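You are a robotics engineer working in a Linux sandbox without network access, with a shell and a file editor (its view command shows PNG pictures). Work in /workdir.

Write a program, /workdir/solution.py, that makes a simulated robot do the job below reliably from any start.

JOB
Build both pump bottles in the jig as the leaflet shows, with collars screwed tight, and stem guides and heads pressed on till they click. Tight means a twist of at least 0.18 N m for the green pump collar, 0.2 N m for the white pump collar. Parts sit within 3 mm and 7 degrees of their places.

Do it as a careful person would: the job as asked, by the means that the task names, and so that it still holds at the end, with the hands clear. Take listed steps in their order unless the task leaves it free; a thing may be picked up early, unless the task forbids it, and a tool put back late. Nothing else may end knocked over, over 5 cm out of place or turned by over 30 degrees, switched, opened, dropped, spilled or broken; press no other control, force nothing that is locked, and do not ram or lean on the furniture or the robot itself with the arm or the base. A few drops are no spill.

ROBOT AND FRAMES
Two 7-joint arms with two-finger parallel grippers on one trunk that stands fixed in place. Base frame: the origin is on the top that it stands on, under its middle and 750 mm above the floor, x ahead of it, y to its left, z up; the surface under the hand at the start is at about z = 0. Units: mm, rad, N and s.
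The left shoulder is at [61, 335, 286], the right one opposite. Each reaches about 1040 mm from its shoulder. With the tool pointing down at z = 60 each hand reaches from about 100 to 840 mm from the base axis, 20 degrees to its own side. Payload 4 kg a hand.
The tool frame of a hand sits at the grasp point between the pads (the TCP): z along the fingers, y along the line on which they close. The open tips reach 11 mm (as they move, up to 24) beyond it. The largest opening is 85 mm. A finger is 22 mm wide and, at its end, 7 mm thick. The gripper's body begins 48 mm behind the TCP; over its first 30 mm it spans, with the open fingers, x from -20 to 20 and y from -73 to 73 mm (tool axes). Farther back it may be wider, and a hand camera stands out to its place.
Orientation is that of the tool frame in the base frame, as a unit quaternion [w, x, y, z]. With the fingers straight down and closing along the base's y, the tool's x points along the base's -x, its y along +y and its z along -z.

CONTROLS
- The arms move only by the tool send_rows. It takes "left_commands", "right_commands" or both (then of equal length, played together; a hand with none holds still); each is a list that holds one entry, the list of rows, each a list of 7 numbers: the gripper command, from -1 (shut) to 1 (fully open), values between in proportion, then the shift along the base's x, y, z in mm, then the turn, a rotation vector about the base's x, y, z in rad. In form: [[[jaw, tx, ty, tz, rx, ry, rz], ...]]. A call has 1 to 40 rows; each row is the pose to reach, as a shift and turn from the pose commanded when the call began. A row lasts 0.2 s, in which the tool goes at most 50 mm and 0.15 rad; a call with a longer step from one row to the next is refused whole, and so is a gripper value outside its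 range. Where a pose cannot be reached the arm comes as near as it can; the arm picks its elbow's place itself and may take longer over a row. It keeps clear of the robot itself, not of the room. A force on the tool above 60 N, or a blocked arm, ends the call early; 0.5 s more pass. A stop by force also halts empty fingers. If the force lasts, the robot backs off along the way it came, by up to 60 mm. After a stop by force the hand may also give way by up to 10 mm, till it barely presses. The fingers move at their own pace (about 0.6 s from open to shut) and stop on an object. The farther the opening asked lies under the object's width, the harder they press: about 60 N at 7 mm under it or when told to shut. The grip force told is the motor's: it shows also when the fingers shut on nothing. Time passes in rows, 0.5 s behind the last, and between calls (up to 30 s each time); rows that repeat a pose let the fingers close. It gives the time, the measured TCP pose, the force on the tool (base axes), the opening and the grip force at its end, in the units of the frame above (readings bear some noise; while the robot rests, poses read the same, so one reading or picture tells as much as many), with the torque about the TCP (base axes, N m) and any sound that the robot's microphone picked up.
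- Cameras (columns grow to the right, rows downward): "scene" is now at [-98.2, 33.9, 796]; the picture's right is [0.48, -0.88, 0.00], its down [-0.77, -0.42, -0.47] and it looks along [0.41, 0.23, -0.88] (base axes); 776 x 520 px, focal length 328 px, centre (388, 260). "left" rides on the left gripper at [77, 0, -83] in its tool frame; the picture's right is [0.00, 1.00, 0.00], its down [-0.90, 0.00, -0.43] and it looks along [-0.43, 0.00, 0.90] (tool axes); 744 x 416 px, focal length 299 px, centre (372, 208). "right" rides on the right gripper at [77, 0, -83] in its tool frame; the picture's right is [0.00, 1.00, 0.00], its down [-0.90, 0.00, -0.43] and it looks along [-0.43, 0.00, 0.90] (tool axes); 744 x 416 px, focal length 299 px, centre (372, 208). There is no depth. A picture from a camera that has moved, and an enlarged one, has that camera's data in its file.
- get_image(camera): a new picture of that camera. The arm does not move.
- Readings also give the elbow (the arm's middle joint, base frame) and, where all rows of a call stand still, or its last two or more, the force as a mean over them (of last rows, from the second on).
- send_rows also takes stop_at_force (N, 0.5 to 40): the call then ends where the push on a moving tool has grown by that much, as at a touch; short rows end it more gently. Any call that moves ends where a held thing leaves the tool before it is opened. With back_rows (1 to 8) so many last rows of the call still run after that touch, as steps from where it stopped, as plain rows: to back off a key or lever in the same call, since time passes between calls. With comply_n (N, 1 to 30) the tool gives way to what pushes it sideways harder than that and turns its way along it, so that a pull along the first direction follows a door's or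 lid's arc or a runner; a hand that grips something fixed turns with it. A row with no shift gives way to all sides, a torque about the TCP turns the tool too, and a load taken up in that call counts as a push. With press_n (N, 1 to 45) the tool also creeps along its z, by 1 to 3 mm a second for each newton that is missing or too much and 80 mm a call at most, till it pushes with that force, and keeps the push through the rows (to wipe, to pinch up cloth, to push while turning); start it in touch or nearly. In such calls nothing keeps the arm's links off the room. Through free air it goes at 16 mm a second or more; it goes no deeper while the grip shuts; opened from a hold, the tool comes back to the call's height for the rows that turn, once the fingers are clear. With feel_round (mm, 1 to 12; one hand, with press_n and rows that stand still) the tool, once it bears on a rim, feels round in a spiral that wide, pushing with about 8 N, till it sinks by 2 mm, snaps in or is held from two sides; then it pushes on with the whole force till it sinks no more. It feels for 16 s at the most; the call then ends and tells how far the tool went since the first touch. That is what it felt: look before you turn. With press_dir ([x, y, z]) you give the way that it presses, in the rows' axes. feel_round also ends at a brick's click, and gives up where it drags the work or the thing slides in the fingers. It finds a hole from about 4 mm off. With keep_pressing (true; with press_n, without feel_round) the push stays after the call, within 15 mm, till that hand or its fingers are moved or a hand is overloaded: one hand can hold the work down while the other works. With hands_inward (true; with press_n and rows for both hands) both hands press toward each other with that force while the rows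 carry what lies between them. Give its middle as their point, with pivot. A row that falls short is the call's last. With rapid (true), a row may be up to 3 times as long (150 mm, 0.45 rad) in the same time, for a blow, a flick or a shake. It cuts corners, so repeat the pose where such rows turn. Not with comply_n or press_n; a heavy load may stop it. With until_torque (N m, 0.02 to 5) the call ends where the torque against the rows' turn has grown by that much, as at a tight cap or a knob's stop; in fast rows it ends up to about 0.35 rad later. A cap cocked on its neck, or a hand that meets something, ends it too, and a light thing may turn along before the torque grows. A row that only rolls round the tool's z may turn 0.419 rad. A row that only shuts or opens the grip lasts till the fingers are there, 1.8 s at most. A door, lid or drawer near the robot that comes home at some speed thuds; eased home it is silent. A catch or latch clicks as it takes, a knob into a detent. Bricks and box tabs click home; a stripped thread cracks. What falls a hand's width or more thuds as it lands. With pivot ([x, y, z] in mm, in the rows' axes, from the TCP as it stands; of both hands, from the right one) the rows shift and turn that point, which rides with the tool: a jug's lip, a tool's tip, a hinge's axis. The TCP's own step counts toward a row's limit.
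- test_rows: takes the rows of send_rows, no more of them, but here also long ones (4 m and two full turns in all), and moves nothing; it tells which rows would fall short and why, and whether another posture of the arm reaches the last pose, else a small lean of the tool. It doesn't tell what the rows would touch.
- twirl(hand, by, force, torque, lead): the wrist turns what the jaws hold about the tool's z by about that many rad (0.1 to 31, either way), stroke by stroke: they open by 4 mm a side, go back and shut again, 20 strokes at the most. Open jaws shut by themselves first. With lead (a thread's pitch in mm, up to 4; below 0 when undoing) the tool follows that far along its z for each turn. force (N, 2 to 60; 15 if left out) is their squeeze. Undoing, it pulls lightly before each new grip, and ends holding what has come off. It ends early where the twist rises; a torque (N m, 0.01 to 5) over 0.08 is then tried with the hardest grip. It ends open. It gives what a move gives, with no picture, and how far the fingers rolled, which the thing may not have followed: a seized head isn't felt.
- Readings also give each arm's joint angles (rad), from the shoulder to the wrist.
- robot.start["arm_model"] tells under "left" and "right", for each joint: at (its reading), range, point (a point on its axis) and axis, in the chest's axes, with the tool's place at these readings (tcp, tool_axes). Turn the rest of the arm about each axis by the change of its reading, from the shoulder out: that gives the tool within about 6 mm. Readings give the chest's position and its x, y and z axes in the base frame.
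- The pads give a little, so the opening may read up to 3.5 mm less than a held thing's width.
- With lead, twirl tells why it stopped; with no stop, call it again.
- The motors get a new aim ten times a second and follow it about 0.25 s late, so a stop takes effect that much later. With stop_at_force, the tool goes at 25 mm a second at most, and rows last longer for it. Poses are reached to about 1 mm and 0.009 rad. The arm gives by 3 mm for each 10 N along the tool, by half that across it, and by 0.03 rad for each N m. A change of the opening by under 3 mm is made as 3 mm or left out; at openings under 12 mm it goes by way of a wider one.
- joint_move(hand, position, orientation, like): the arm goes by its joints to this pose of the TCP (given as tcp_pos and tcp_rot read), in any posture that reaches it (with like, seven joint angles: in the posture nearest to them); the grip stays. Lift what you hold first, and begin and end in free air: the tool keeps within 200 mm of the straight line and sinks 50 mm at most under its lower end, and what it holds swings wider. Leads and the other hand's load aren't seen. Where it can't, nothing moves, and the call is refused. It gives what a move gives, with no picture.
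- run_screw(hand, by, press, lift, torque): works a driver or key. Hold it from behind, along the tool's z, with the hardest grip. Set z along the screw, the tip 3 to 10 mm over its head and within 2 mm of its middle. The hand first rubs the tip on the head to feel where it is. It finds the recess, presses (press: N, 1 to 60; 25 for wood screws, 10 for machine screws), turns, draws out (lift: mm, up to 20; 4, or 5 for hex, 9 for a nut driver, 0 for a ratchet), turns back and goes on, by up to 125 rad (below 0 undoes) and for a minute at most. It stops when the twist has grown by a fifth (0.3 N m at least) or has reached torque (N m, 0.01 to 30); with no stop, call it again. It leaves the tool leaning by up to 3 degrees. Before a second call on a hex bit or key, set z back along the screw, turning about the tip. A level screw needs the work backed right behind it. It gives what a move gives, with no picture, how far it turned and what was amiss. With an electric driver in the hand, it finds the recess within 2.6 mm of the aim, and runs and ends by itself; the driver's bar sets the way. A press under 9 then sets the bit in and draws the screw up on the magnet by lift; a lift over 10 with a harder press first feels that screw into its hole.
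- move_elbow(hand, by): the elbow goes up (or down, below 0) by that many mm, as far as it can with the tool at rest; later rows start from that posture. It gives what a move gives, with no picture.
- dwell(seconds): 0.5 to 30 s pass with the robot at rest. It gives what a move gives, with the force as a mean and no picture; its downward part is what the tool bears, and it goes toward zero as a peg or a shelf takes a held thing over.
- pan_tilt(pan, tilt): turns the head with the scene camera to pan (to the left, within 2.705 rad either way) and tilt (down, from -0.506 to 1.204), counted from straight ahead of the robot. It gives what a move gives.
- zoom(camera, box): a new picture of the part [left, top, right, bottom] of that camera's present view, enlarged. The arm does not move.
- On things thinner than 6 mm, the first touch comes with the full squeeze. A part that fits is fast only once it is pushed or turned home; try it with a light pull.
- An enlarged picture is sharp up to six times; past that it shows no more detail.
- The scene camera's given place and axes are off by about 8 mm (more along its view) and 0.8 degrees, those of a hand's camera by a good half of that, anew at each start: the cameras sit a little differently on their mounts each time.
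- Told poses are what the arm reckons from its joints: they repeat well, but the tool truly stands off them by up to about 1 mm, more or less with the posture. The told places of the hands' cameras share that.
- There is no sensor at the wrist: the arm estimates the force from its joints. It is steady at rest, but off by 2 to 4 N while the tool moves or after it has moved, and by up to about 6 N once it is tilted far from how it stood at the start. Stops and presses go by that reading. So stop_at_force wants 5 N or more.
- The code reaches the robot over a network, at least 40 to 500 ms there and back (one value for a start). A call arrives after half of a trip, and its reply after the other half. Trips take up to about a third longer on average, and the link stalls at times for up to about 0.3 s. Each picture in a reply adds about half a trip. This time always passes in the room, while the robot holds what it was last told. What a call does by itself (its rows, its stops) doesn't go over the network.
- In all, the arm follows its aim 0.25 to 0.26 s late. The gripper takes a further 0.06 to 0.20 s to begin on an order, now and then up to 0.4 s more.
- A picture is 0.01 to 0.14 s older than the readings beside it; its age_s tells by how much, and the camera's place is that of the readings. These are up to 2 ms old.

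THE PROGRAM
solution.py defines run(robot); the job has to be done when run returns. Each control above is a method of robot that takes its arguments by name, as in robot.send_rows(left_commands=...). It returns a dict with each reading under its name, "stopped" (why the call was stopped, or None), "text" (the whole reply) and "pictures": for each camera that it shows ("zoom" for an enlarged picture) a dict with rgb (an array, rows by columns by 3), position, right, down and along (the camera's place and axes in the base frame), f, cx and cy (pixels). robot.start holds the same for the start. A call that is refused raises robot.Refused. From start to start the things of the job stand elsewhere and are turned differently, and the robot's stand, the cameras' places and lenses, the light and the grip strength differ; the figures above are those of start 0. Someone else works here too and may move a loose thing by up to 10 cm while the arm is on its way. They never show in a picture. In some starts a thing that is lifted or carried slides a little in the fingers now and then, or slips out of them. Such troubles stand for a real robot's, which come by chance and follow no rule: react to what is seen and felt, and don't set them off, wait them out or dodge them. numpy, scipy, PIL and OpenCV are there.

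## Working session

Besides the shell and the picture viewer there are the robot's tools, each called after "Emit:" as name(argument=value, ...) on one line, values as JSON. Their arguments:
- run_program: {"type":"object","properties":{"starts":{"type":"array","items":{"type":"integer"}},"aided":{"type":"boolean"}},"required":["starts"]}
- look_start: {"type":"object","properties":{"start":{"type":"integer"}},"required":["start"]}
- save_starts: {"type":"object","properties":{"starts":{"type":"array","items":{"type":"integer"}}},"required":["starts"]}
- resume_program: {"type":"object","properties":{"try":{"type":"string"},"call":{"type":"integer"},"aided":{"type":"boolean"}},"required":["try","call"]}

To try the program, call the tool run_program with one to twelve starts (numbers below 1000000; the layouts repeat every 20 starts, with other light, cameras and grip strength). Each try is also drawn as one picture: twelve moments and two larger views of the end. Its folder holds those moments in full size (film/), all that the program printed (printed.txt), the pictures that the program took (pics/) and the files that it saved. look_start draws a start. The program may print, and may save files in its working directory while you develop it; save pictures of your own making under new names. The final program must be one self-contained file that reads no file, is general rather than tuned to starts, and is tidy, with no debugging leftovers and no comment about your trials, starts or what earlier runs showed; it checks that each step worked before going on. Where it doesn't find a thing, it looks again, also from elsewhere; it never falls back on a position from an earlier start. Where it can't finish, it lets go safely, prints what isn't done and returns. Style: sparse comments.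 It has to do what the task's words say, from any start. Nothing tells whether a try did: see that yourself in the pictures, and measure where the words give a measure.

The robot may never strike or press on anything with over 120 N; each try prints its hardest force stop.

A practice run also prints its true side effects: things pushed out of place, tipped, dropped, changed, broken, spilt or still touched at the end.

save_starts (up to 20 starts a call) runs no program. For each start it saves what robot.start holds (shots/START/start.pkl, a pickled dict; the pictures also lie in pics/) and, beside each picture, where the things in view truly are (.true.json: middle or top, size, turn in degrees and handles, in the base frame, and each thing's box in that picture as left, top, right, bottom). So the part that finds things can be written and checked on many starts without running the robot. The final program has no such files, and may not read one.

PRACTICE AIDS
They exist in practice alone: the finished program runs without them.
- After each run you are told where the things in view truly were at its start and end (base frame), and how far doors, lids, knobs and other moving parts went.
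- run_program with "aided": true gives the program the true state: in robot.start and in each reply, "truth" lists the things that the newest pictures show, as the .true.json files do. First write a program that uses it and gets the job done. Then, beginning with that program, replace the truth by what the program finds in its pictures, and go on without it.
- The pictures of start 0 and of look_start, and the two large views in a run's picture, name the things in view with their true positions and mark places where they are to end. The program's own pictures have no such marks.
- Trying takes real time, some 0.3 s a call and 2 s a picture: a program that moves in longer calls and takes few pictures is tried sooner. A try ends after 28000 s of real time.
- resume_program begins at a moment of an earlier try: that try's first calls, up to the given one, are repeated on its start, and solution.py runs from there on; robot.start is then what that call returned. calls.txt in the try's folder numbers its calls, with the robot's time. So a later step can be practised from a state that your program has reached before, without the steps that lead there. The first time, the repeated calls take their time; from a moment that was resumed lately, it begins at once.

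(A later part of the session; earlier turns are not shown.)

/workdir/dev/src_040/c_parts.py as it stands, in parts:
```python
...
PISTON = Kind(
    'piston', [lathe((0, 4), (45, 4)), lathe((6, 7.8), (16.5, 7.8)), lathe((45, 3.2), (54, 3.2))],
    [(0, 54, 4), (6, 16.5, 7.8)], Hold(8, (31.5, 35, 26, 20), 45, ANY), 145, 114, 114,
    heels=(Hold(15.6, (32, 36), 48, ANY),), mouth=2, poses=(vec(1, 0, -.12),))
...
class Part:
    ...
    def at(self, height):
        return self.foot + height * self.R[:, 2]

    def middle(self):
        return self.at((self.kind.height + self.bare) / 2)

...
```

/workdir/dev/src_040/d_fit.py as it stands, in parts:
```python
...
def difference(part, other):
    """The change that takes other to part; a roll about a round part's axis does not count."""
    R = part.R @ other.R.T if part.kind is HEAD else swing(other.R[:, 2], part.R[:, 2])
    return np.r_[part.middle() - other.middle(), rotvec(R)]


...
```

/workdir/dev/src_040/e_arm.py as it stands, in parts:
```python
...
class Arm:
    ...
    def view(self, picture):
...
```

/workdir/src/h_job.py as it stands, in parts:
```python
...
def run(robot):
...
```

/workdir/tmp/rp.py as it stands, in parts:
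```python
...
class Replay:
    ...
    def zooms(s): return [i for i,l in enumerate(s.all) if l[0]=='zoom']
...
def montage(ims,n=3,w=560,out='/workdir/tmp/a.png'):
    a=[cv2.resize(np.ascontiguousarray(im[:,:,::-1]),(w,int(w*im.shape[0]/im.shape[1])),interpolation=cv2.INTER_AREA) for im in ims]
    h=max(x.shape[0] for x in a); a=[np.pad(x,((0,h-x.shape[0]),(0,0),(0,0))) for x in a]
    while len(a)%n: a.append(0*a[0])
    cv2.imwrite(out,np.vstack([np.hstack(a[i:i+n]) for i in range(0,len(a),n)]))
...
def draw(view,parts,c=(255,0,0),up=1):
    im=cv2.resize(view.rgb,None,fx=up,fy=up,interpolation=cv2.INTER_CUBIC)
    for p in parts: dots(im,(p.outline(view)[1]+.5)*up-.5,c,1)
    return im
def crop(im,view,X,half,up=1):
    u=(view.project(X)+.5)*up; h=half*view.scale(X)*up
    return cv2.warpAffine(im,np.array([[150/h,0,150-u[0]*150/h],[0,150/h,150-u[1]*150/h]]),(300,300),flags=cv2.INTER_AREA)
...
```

```bash
cd /workdir; sed -n 40,82p src/c_parts.py; cat > tmp/q568.py <<'E'
from tmp.rp import *
r=Replay('041_start568')
print([i for i in r.zooms() if 260<i<280 or 425<i<440 or 750<i<765])
E
python3 -m tmp.q568; sed -n '/^def edge_scores/,/^def in_hand/p' src/d_fit.py
```

```text
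SPOUT = np.array([(x, side * y, z) for x, y, low, high in SPOUT_SECTIONS for side in (-1, 1) for z in (low, high)])
SPHERE = [(4.4 - 4.4 * np.cos(a), 4.4 * np.sin(a)) for a in np.linspace(.2, np.pi - .2, 9)]
SQUARE, ANY = (0, .2), (0, .25, .5, .8, 1.08, 1.32, 1.57)
SIDE = vec(1, 0, 0)
BELLY = Hold(58, (55, 70), 119, ANY)

BOTTLE = Kind(
    'bottle', [lathe((0, 26), (3, 29), (88, 29), (95, 26.5), (100, 21), (104, 12)), lathe((104, 12), (122, 12))],
    [(0, 94, 29), (94, 103, 24), (103, 122, 12)], Hold(24, (106.5, 110), 122, ANY[:5]), 36, 8, 8,
    heels=(BELLY,), mouth=12, poses=(SIDE,))
CHAMBER = Kind(
    'chamber', [lathe((0, 3), (57, 3)), lathe((57, 4.2), (62.5, 4.2)), lathe((62.5, 4.2), (72, 9.8), (126, 9.8)),
                lathe((113, 12), (116, 12))],
    [(0, 62, 4), (62, 126, 9.8), (113, 116, 12)], Hold(19.6, (117.5,), 126, ANY[:5]), 70, 17, 17,
    heels=(Hold(19.6, (28, 20), 54, ANY), Hold(6, (76, 96), 126, ANY[4:])), mouth=8.2, poses=(vec(1, 0, .04),))
BALL = Kind(
    'ball', [lathe(*SPHERE)],
    [(0, 8.8, 4.4)], Hold(8.8, (2,), 8.8, (0, .3, .6)), 146, 84.6, 84.6)
SPRING = Kind(
    'spring', [lathe((.5, 6.8), (29.5, 6.8))],
    [(0, 30, 6.8)], Hold(13.6, (15, 18, 12, 8.5), 30, ANY), 146, 90, 90,
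    poses=(SIDE,))
PISTON = Kind(
    'piston', [lathe((0, 4), (45, 4)), lathe((6, 7.8), (16.5, 7.8)), lathe((45, 3.2), (54, 3.2))],
    [(0, 54, 4), (6, 16.5, 7.8)], Hold(8, (31.5, 35, 26, 20), 45, ANY), 145, 114, 114,
    heels=(Hold(15.6, (32, 36), 48, ANY),), mouth=2, poses=(vec(1, 0, -.12),))
COLLAR = Kind(
    'collar', [lathe((0, 14.65), (17, 14.65), (18.5, 13.5))],
    [(0, 18.5, 14.6)], Hold(29.1, (6, 9.5), 17, SQUARE), 146, 121, 114.5,
    heels=(Hold(29.1, (10.5,), 18.5, ANY),), mouth=10.3, cavity=13, poses=(SIDE, -UP))
GUIDE = Kind(
    'guide', [lathe((0, 11.8), (11, 11.8), (12, 10.9))],
    [(0, 12, 11.8)], Hold(23.6, (4, 6), 11.5, SQUARE), 171, 135, 134,
    heels=(Hold(23.6, (6,), 12, ANY),), mouth=4.4, cavity=10, poses=(SIDE, -UP))
HEAD = Kind(
    'head', [lathe((0, 5.4), (8.5, 5.4)), lathe((8.5, 10.8), (18, 10.8)), lathe((18.4, 12.2), (21, 11.1), (22, 6)),
             SPOUT[:8], SPOUT[4:]],
    [(0, 8.5, 5.4), (8.5, 22, 12)], Hold(24, (11, 14.5), 21, (*SQUARE, .4)), 171, 166, 159.5,
    heels=(Hold(10.8, (15,), 22, ANY),), cavity=3.1, poses=(vec(-.26, .95, .16), vec(-.26, -.95, .16), -UP))
SOCKET = Kind('socket', [lathe((0, RING_RADIUS))], [], None, 0, JIG_TOP, JIG_TOP)
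ORDER = BOTTLE, CHAMBER, BALL, SPRING, PISTON, COLLAR, GUIDE, HEAD
RACK_TOP, CHAMBER_BARE, NECK, MOUTH = 128., 113., 130., 143.
BOARD_TOP, BALL_FOOT, HEAD_FOOT, CHAMBER_FOOT = 6., 13.1, 12., 15.
[261, 264, 271, 273, 426, 433, 435, 751, 759, 761]
def edge_scores(parts, views, screens, changes):
    """For many small changes of the parts' poses at once, how well their outlines lie on edges (0 to 1)."""
    total, count = 0, 1e-9
    for view in views:
        scale = view.scale(parts[0].middle())
        smooth = blurred(view.tones, .2 * scale)
        for part in parts:
            X, _, normals, _ = part.outline(view, screens)
            if len(X):
                turned = (X - part.middle()) @ turn(changes[:, 3:]).swapaxes(1, 2)
                uv = view.project(part.middle() + changes[:, None, :3] + turned)
                step = normals * max(.4 * scale, 1)
                contrast = norm((sample(smooth, uv + step) - sample(smooth, uv - step)) * vec(1, 3, 3))
                total, count = total + np.nan_to_num(np.tanh(contrast / .3), nan=.3).sum(1), count + len(X)
    return total / count + np.zeros(len(changes))


def level_shift(parts, views, screens, reach, doubt=.001):
    """The level shift that lays the parts' outlines best on edges, and how well they lie there."""
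    shift = np.zeros(6)
    for span in (np.arange(-reach, reach + .1, .4), np.linspace(-.4, .4, 9)):
        changes = shift + grid(span, span, *[[0]] * 4).reshape(-1, 6)
        scores = edge_scores(parts, views, screens, changes)
        shift = changes[np.argmax(scores - doubt * norm(changes) ** 2)]
    return shift[:3], scores.max()


def relocated(part, views, screens):
    """Where a part in a pump is seen to be, and how well its outline lies there."""
    ways = np.zeros((1, 6))
    if part.kind is HEAD:
        ways = np.outer(np.arange(-8, 9), vec(0, 0, 0, 0, 0, .04))
    span = np.arange(-3, 3.1, .5)
    changes = (grid(span, span, np.arange(-3, 6.1, 1.), *[[0]] * 3).reshape(-1, 1, 6) + ways).reshape(-1, 6)
    scores = edge_scores([part], views, screens, changes)
    best = changes[np.argmax(scores - .006 * norm(changes))]
    return fit(moved(part, best), views, screens, leeway(1, .02, .05), ()), scores.max()


def glint(kind, view, axis):
    """How bright a chamber's dark floor is where a ball or a spring would cover it, against the wall round it."""
    def rings(*radii):
        return view.rectified(vec(*axis, SPRING.seat) + np.multiply.outer(radii, CIRCLE)).mean()
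    return (rings(3.2, 3.6, 4) if kind is BALL else rings(5.7, 6.1, 6.5, 6.9, 7.3)) / rings(9, 9.5)


def in_hand(expected, view):
```

```bash
cd /workdir; cat src/e_arm.py
```

```text
# ---------------------------------------------------------------- one arm and its camera

CAMERA_PLACE = vec(76.5, 0, -83)
TOOL_DOWN = np.diag([-1., 1., -1.])
PARKED = vec(0, -.42, 0, 1.35, 0, .95, 0)
SWIVELS = 0., -.45, .45
ALL_ROUND = np.arange(16) * np.pi / 8


class Arm:
    """One hand; p and R are the pose that it is commanded to."""

    def __init__(self, robot, side, readings):
        self.robot, self.side, self.readings = robot, side, readings
        self.opening, self.failed = self.gap, []
        self.held, self.hold, self.grip_height = None, None, 0.
        self.resync()
        picture = robot.start['pictures'][side]
        self.mount = self.R.T @ View(picture).axes
        self.lens = picture['f'], vec(picture['cx'], picture['cy'])
        self.correction, self.cast = np.zeros(6), np.zeros(3)
        self.first_view, self.first_gap = self.view(picture), self.gap

    @property
    def gap(self):
        return float(self.read('finger_gap'))

    def read(self, name):
        return np.array(self.readings[f'{self.side}_{name}'], float)

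    def joints(self):
        return self.read('joint angles') * JOINT_SIGNS[self.side]

    def measured(self):
        return self.read('tcp_pos'), Rotation.from_quat(np.roll(self.read('tcp_rot'), -1)).as_matrix()

    def resync(self):
        self.p, self.R = self.measured()

    def call(self, control, **arguments):
        reply = getattr(self.robot, control)(**arguments)
        self.readings.update(reply)
        return reply

    def rows(self, steps, **options):
        """Sends rows of shift and turn; returns the reply."""
        jaw = float(np.clip(self.opening / 42.5 - 1, -1, 1))
        reply = self.call('send_rows', **{self.side + '_commands': [[[jaw, *map(float, s)] for s in steps]]}, **options)
        if reply['stopped'] or 'press_n' in options:
            self.resync()
        else:
            self.p, self.R = self.p + steps[-1][:3], turn(steps[-1][3:]) @ self.R
        return reply

    def line(self, p, R=None, step=40., **options):
        """Goes straight to a pose; returns why it stopped short, if it did."""
        change = np.r_[p - self.p, np.zeros(3) if R is None else rotvec(R @ self.R.T)]
        count = int(np.clip(np.ceil(max(norm(change[:3]) / step, norm(change[3:]) / .12)), 1, 39))
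        return self.rows(np.outer(np.minimum(np.arange(1, count + 2) / count, 1), change), **options)['stopped']

    def move(self, p, R=None):
        """Goes straight through free air; after a touch, it may take a second go to get there."""
        for _ in range(2):
            stopped = self.line(p, R, 30.)
            if not stopped and norm(self.read('tcp_pos') - p) < 6:
                return
            self.resync()
            if stopped or norm(self.read('ft_force')) > 10:
                break
        raise Trouble(f"the {self.side} hand did not get through ({stopped or 'it fell short'})")

    def touch(self, p, step):
        """Goes straight on, slowly, till it meets something; returns whether it did."""
        start, R, way = self.p, self.R, unit(p - self.p)
        if not self.line(p, step=step, stop_at_force=7):
            return False
        self.p, self.R = start + way * ((self.p - start) @ way), R
        return True

    def wobble(self, point):
        """Presses lightly while the tool rocks round a point."""
        turns, lever = np.r_[.06 * heading(np.arange(9) * np.pi / 3), np.zeros((2, 3))], point - self.p
        self.rows(np.c_[lever - turn(turns) @ lever, turns], press_n=6, press_dir=[0, 0, -1])

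    def grip(self, opening):
        self.opening = opening
        self.rows(np.zeros((2, 6)))

    def ease(self):
        """Rises till the hand bears on nothing."""
        for _ in range(5):
            push = self.read('ft_force')[2]
            if push < 4:
                break
            self.line(self.p + .3 * push * UP)

    def clasp(self, part, hold):
        """Shuts the fingers on a part, which squares it between them."""
        self.grip(hold.width - 8.5 if hold is BELLY else 0)
        p, R = self.measured()
        held = part.carried(-R.T @ p, R.T)
        squared = rotvec(swing(held.R[:, 2], unit(held.R[:, 2] * vec(1, 0, 1))))
        self.held, self.hold = moved(held, np.r_[0, -held.middle()[1], 0, squared]), hold
        self.grip_height = self.grasp()[0][2]
        note('   gap', self.gap, self.read('grasp_force'), held.middle())  #dbg

    def holds(self):
        return self.held is not None and abs(self.gap - self.hold.width) < 3.5

    def holding(self):
        """The held part where it is now."""
        if not self.holds():
            raise Trouble(f'the {self.held} is not between the fingers')
        return self.held.carried(*self.measured())

    def grasp(self):
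        """The tool's place and axes in the held part's frame."""
        return -self.held.R.T @ self.held.foot, self.held.R.T

    def pose_for(self, foot, axes):
        """The tool's pose that gives the held part this foot and these axes; a round part keeps its roll."""
        R = axes @ self.held.R.T if self.held.kind is HEAD else swing(self.R @ self.held.R[:, 2], axes[:, 2]) @ self.R
        return foot - R @ self.held.foot, R

    def release(self):
        """Lets go of the held part and returns it."""
        self.ease()
        part, self.held = self.holding(), None
        self.grip(self.hold.width + 10)
        return part

    def jump(self, p, R, u):
        """Goes by the joints, to the posture nearest to u."""
        quaternion = np.roll(Rotation.from_matrix(R).as_quat(), 1)
        reply = self.call('joint_move', hand=self.side, position=p.tolist(), orientation=quaternion.tolist(),
                          like=(u * JOINT_SIGNS[self.side]).tolist())
        self.p, self.R = p, R
        if reply['stopped']:
            self.resync()
            raise Trouble(f"the {self.side} arm was stopped on its way ({reply['stopped']})")

    def look(self, X):
        """An enlarged picture that takes in the points X."""
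        f, middle = self.lens
        q = (X - self.p - self.R @ CAMERA_PLACE) @ self.R @ self.mount
        uv = np.clip(q[:, :2] / np.maximum(q[:, 2:], 1) * f + middle, 0, 2 * middle)
        half = middle * np.clip((np.ptp(uv, axis=0) / 2 / middle).max(), 1 / 6, 1)
        centre = np.clip((uv.min(0) + uv.max(0)) / 2, half, 2 * middle - half)
        reply = self.call('zoom', camera=self.side, box=np.r_[centre - half, centre + half].tolist())
        return self.view(reply['pictures']['zoom'])

    def view(self, picture):
        view = View(picture, cast=self.cast)
        p, R = self.read('tcp_pos'), view.axes @ self.mount.T
        view.hand, view.told = (p, R), (p + R @ CAMERA_PLACE, view.axes)
        view.screens = finger_boxes(p, R, self.gap)
        view.correct(self.correction)
        view.index = len(self.robot.log) - 1  #dbg
        return view

    def spheres(self, p, R, elbow, wrist, gap, load=None):
        """The hand, the arm and a load as spheres, for each pose."""
        hand, radii = hand_spheres(gap)
        if load:
            hand, radii = (np.concatenate(pair) for pair in zip((hand, radii), load.spheres()))
        links, link_radii = arm_spheres(self.side, elbow, wrist)
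        return np.concatenate([p[..., None, :] + hand @ R.swapaxes(-1, -2), links], -2), np.r_[radii, link_radii]

    def solids(self):
        wrist = self.p - HAND * self.R[:, 2]
        X, radii = self.spheres(self.p, self.R, self.read('elbow'), wrist, self.gap, self.held)
        return [ball(x, r + 10) for x, r in zip(X, radii)] + [ball(self.p, self.gap / 2 + 25)]

    def postures(self, p, R, gap, solids, swivels=SWIVELS):
        """For each swivel and pose: joint angles, the margin to the arm's limits and the room round hand and arm."""
        results = []
        for swivel in swivels:
            u, margin = inverse(self.side, p, R, swivel)
            room = np.full(len(p), -1.)
            ok = margin > 0
            if ok.any():
                room[ok] = clearance(*self.spheres(*forward(self.side, u[ok]), gap), solids)
            results.append((u, margin, room))
        return [np.array(column) for column in zip(*results)]

    def all_paths(self, stops, R, gap, solids, swivels=SWIVELS):
        """For each swivel and each straight path through stops (count, n, 3): the postures along it, and its cost."""
        stops = np.concatenate([stops[:1]] + [[(a + b) / 2, b] for a, b in zip(stops, stops[1:])])
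        shape = len(swivels), *stops.shape[:2]
        u, margin, room = self.postures(stops.reshape(-1, 3), np.tile(R, (len(stops), 1, 1)), gap, solids, swivels)
        u, margin, room = u.reshape(*shape, 7), margin.reshape(shape).min(1), room.reshape(shape).min(1)
        cramped = sum(np.maximum(125 - norm(stops[0, :, :2] - shoulder[:2]), 0) for shoulder in SHOULDER.values()) / 5
        return u, (awkwardness(u).max(1) + .5 * np.abs(swivels)[:, None] + np.maximum(20 - margin, 0) / 10
                   + tightness(room) + cramped + 99 * ((margin < 2) | (abs(np.diff(u, axis=1)).max((1, 3)) > .9)))

    def paths(self, stops, R, gap, solids):
        """The best first posture for each path, and its cost."""
        u, cost = self.all_paths(stops, R, gap, solids)
        return u[cost.argmin(0), 0, np.arange(len(R))], cost.min(0)

    def room_on_way(self, stops, solids):
        """By how much the swings through these postures are roomier than they need be."""
        u = np.concatenate([a + np.linspace(0, 1, 25)[:, None] * (b - a) for a, b in zip(stops, stops[1:])])
        p, R, elbow, wrist = forward(self.side, u)
        tips = p[:, None] + finger_points(self.gap) @ R.swapaxes(-1, -2)
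        room = np.minimum(clearance(*self.spheres(p, R, elbow, wrist, self.gap, self.held), solids),
                          clearance(tips, 5, solids))
        return room.min() - min(14, room[0] - 2, max(room[-1], -6) - 2)

    def routes(self, start, end, solids):
        """The free ways between two postures, as lists of postures to pass; the direct one first."""
        def toward_park(u, share):
            return u + share * (np.r_[PARKED[:6], u[6]] - u)
        middle = (start + end) / 2
        spreads = np.outer(np.linspace(.05, .5, 150), [1, 1, 0, 1, 0, 1, 0])
        detours = np.random.default_rng(0).normal(size=spreads.shape) * spreads
        ways = [[]] + [[u] for u in middle + detours if .4 < u[3] < 2.4 and abs(u[5]) < 1.9]
        ways += [[toward_park(start, share), toward_park(end, share)] for share in (.15, .3, .6)]
        ways += [[toward_park(middle, 1)]]
        narrow = []
        for way in ways:
            room = self.room_on_way([start, *way, end], solids)
            if room >= 0:
                yield way
            elif room > -10:
                narrow.append((room, way))
        yield from (way for _, way in sorted(narrow, key=lambda pair: -pair[0]))

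    def travel(self, p, R, u, solids):
        """Goes by the joints to a pose; returns False if there is no way."""
        for _ in range(3):
            start = self.joints()
            for way in islice(self.routes(start, u, solids), 12):
                try:
                    for via in way:
                        self.jump(*forward(self.side, via)[:2], via)
                    self.jump(p, R, u)
                    return True
                except self.robot.Refused as refusal:
                    note('refused', refusal)  #dbg
                    if abs(self.joints() - start).max() > .01:
                        break
            else:
                break
        return False

    def parked(self):
        return abs(self.joints() - PARKED)[:6].max() < .2

    def park(self, solids):
        u = np.r_[PARKED[:6], np.clip(self.joints()[6], -2, 2)]
        if self.parked() or self.travel(*forward(self.side, u)[:2], u, solids):
            return
        self.line(self.p + 80 * UP * (self.p[2] < 400))
        if not self.travel(*forward(self.side, u)[:2], u, solids):
            raise Trouble(f'the {self.side} arm cannot get out of the way')

    def vantage(self, target, distance, side, rolls, solids, slants=(2, 15, 28, 40)):
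        """Brings the camera to look at a target from about the given side, with about one of the rolls."""
        azimuths = np.arange(12 if any(slants) else 1) * np.pi / 6
        azimuth, slant, roll = grid(azimuths, np.radians(slants), ALL_ROUND).reshape(-1, 3).T
        out = heading(azimuth) * np.sin(slant)[:, None] + UP * np.cos(slant)[:, None]
        R = swing(UP, out) @ about(2, roll) @ np.diag([1., -1., -1.]) @ about(0, -.22) @ self.mount.T
        p = target + distance * out - R @ (CAMERA_PLACE + self.mount @ self.correction[:3])
        u, margin, room = self.postures(p, R, self.gap, solids)
        behind_trunk = (p - HAND * R[:, :, 2])[:, 0] < -40
        cost = (3 * norm(out - side) + abs(wrap(np.subtract.outer(roll, rolls))).min(1)
                + .15 * abs(u - self.joints()).max(-1) + awkwardness(u) + .3 * np.abs(SWIVELS)[:, None]
                + 99 * ((margin < 12) | (room < 15) | behind_trunk))
        for k, i in zip(*cheapest(cost, 30)):
            if self.travel(p[i], R[i], u[k, i], solids):
                return
        raise Trouble(f'the {self.side} camera cannot get a view')
```

```bash
cd /workdir; cat > tmp/q568.py <<'E'
from tmp.rp import *
r=Replay('041_start568')
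ims=[]
for i in (433,435,759,761):
    v=r.view(i); ims.append(v.rgb)
montage(ims,2,800)
E
python3 -m tmp.q568; sed -n '/^def rest_height/,/^def [a-z_]*(/p' src/f_plan.py; cat tmp/same.py
```

```text
def rest_height(kind, p, R):
    """How far down a part can be brought by a tool at p with axes R in its frame."""
    if kind not in (BALL, SPRING, PISTON):
        return kind.rest
    return max(kind.rest, MOUTH + 1.5 - p[2] - lowest(R, finger_points(kind.width)))


def into_pump(kind, axis, spout_axes):
from tmp.rp import *
import tmp.rp as m
m.note=lambda *a:None
HEAD.hold.slants=SQUARE
def flat(k):
    out=[]
    for a in sorted(k):
        if not isinstance(k[a],str): out+=list(np.ravel(np.array(k[a],float)))
    return np.array(out)
class Chk(Replay):
    def __getattr__(s,name):
        g=Replay.__getattr__(s,name)
        def h(**k):
            s.calls.append((name,flat(k))); return g(**k)
        return h
for r in sys.argv[2:]:
    R=Chk(r); R.calls=[]; t=time.time()
    try: run(R)
    except End as e: print('END',str(e)[:80])
    print(r,len(R.log),len(R.all),round(time.time()-t),flush=True)
    pickle.dump(R.calls,open(f'tmp/calls_{sys.argv[1]}_{r}.pkl','wb'))
```

View /workdir/tmp/a.png

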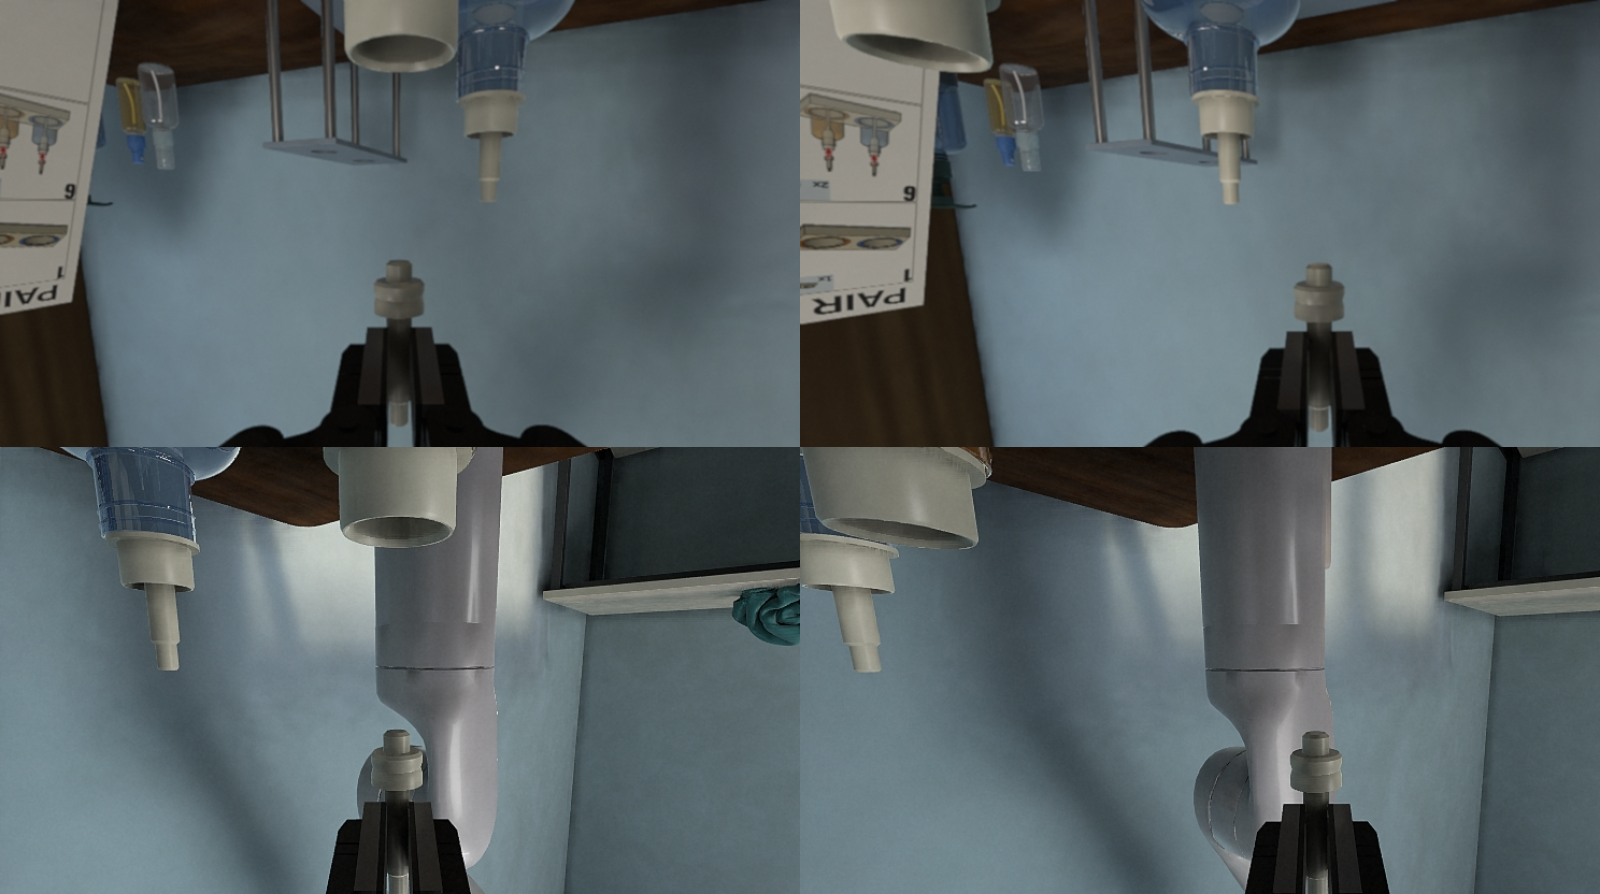

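```bash
cd /workdir; cat > tmp/q568.py <<'E'
from tmp.rp import *
import tmp.rp as m
got=[]
old=m.in_hand
def spy(expected,view):
    out=old(expected,view); got.append((expected,out,view)); return out
m.in_hand=spy
m.note=lambda *a:None
R=Replay('041_start568'); R.all=R.all[:765]
try: run(R)
except End as e: print('END',str(e)[:80])
ims=[]; keep=[]
for e,o,v in got:
    if e.kind is PISTON and v.index in (271,433,595,759,761):
        Rh=v.hand[1]
        print(v.index,(o.middle()-e.middle())@Rh, difference(o,e)[3:]@Rh)
        keep.append((e,o,v))
        if v.index in (271,433,759):
            for p in (e,o): ims.append(crop(draw(v,[p],up=3),v,e.at(12),22,3))
pickle.dump([(e.foot,e.R,v.index) for e,o,v in keep],open('tmp/q568.pkl','wb'))
montage(ims,2,450)
E
time python3 -m tmp.q568 2>&1 | tail
```

```text
the piston does not go in
the piston does not go in
the piston does not go in
the piston does not go in
END 765 send_rows {'right_commands': [[[-1.0, 0.0, 0.0, -1.1567332705743827, 0.0, 0.
271 [-2.64 -0.23  4.35] [-0.   -0.07  0.01]
433 [-2.17 -0.25  4.83] [-0.   -0.04  0.01]
595 [-2.49 -0.02  5.12] [ 0.   -0.05 -0.  ]
759 [-0.03 -0.11  0.1 ] [ 0.   -0.   -0.01]
761 [-0.04  0.07  0.12] [-0. -0.  0.]
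real	6m2.505s
user	7m12.885s
sys	0m15.233s
```

View /workdir/tmp/a.png

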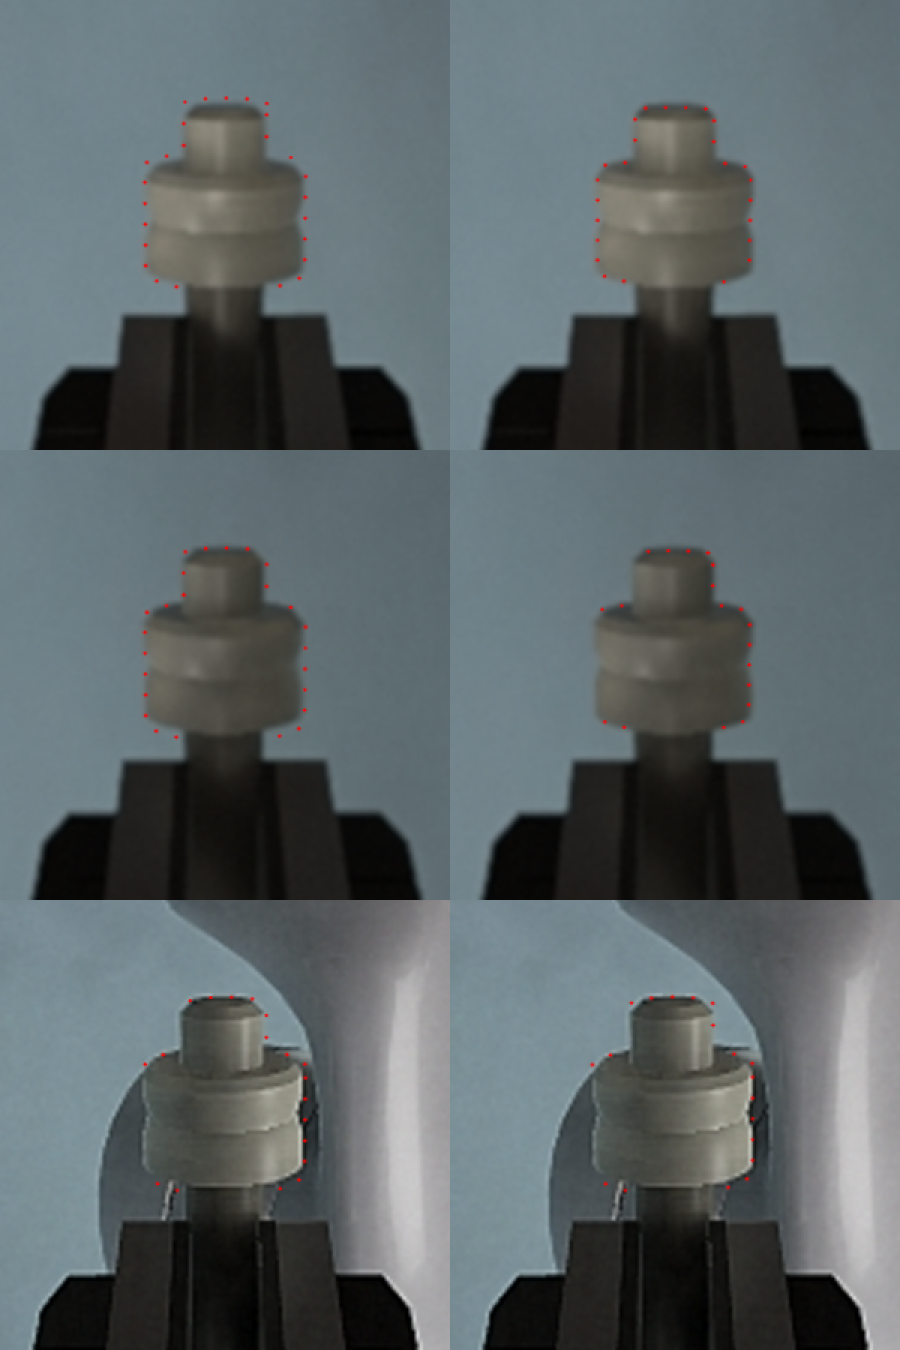

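```bash
cd /workdir; sed -n 1,60p src/b_view.py; cat tmp/p1.py
```

```text
# ---------------------------------------------------------------- pictures

class View:
    """A picture with its camera's corrected place and axes."""

    def __init__(self, picture, cast=np.zeros(3)):
        self.rgb = np.asarray(picture['rgb'])
        self.height, self.width = self.rgb.shape[:2]
        self.f = picture['f']
        self.middle = vec(picture['cx'] - .5, picture['cy'] - .5)
        axes = np.stack([picture['right'], picture['down'], picture['along']], 1)
        self.told = vec(*picture['position']), Rotation.from_matrix(axes).as_matrix()
        self.eye, self.axes = self.told
        self.cast, self.hand, self.screens = cast, None, []

    def correct(self, correction):
        place, axes = self.told
        self.eye, self.axes = place + axes @ correction[:3], axes @ turn(correction[3:] / 100)

    def project(self, X):
        q = (X - self.eye) @ self.axes
        return q[..., :2] / np.maximum(q[..., 2:], 1) * self.f + self.middle

    def scale(self, X):
        """Pixels to the millimetre at X."""
        return self.f / np.maximum((X - self.eye) @ self.axes[:, 2], 1)

    def rays(self, uv):
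        return np.concatenate([(uv - self.middle) / self.f, np.ones(uv.shape[:-1] + (1,))], -1) @ self.axes.T

    def on_plane(self, uv, z):
        ray = self.rays(uv)
        return self.eye + ray * ((z - self.eye[2]) / ray[..., 2:])

    def shows(self, uv, border=3):
        return ((uv > border) & (uv < vec(self.width, self.height) - 1 - border)).all(-1)

    def rectified(self, X):
        return sample(self.rgb, self.project(X)).astype(np.float32)


def sample(image, uv):
    flat = uv.reshape(-1, 2).astype(np.float32)
    count = len(flat)
    flat = np.pad(flat, ((0, -count % 512), (0, 0))).reshape(-1, 512, 2)
    values = cv2.remap(image, flat, None, cv2.INTER_LINEAR, borderMode=cv2.BORDER_REPLICATE)
    return values.reshape(-1, *image.shape[2:])[:count].reshape(uv.shape[:-1] + image.shape[2:])


def tones(rgb):
    """Log brightness, redness and blueness."""
    r, g, b = np.moveaxis(np.log(rgb.astype(np.float32) + 8), -1, 0)
    return np.stack([(r + g + b) / 3, r - g, b - g], -1)


def strongest(values, offsets):
    """Where each row of values peaks, between the samples, and how high; the ends do not count."""
    rows, index = np.arange(len(values)), values[:, 1:-1].argmax(1) + 1
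import re
def sub(f,a,b,n=1):
    s=open(f).read(); assert s.count(a)>=1,(f,a); assert n==0 or s.count(a)==n,(f,a,s.count(a)); open(f,'w').write(s.replace(a,b))
def between(f,a,b,new):
    s=open(f).read(); i=s.index(a); j=s.index(b,i) if b else len(s); open(f,'w').write(s[:i]+new+s[j:])
```

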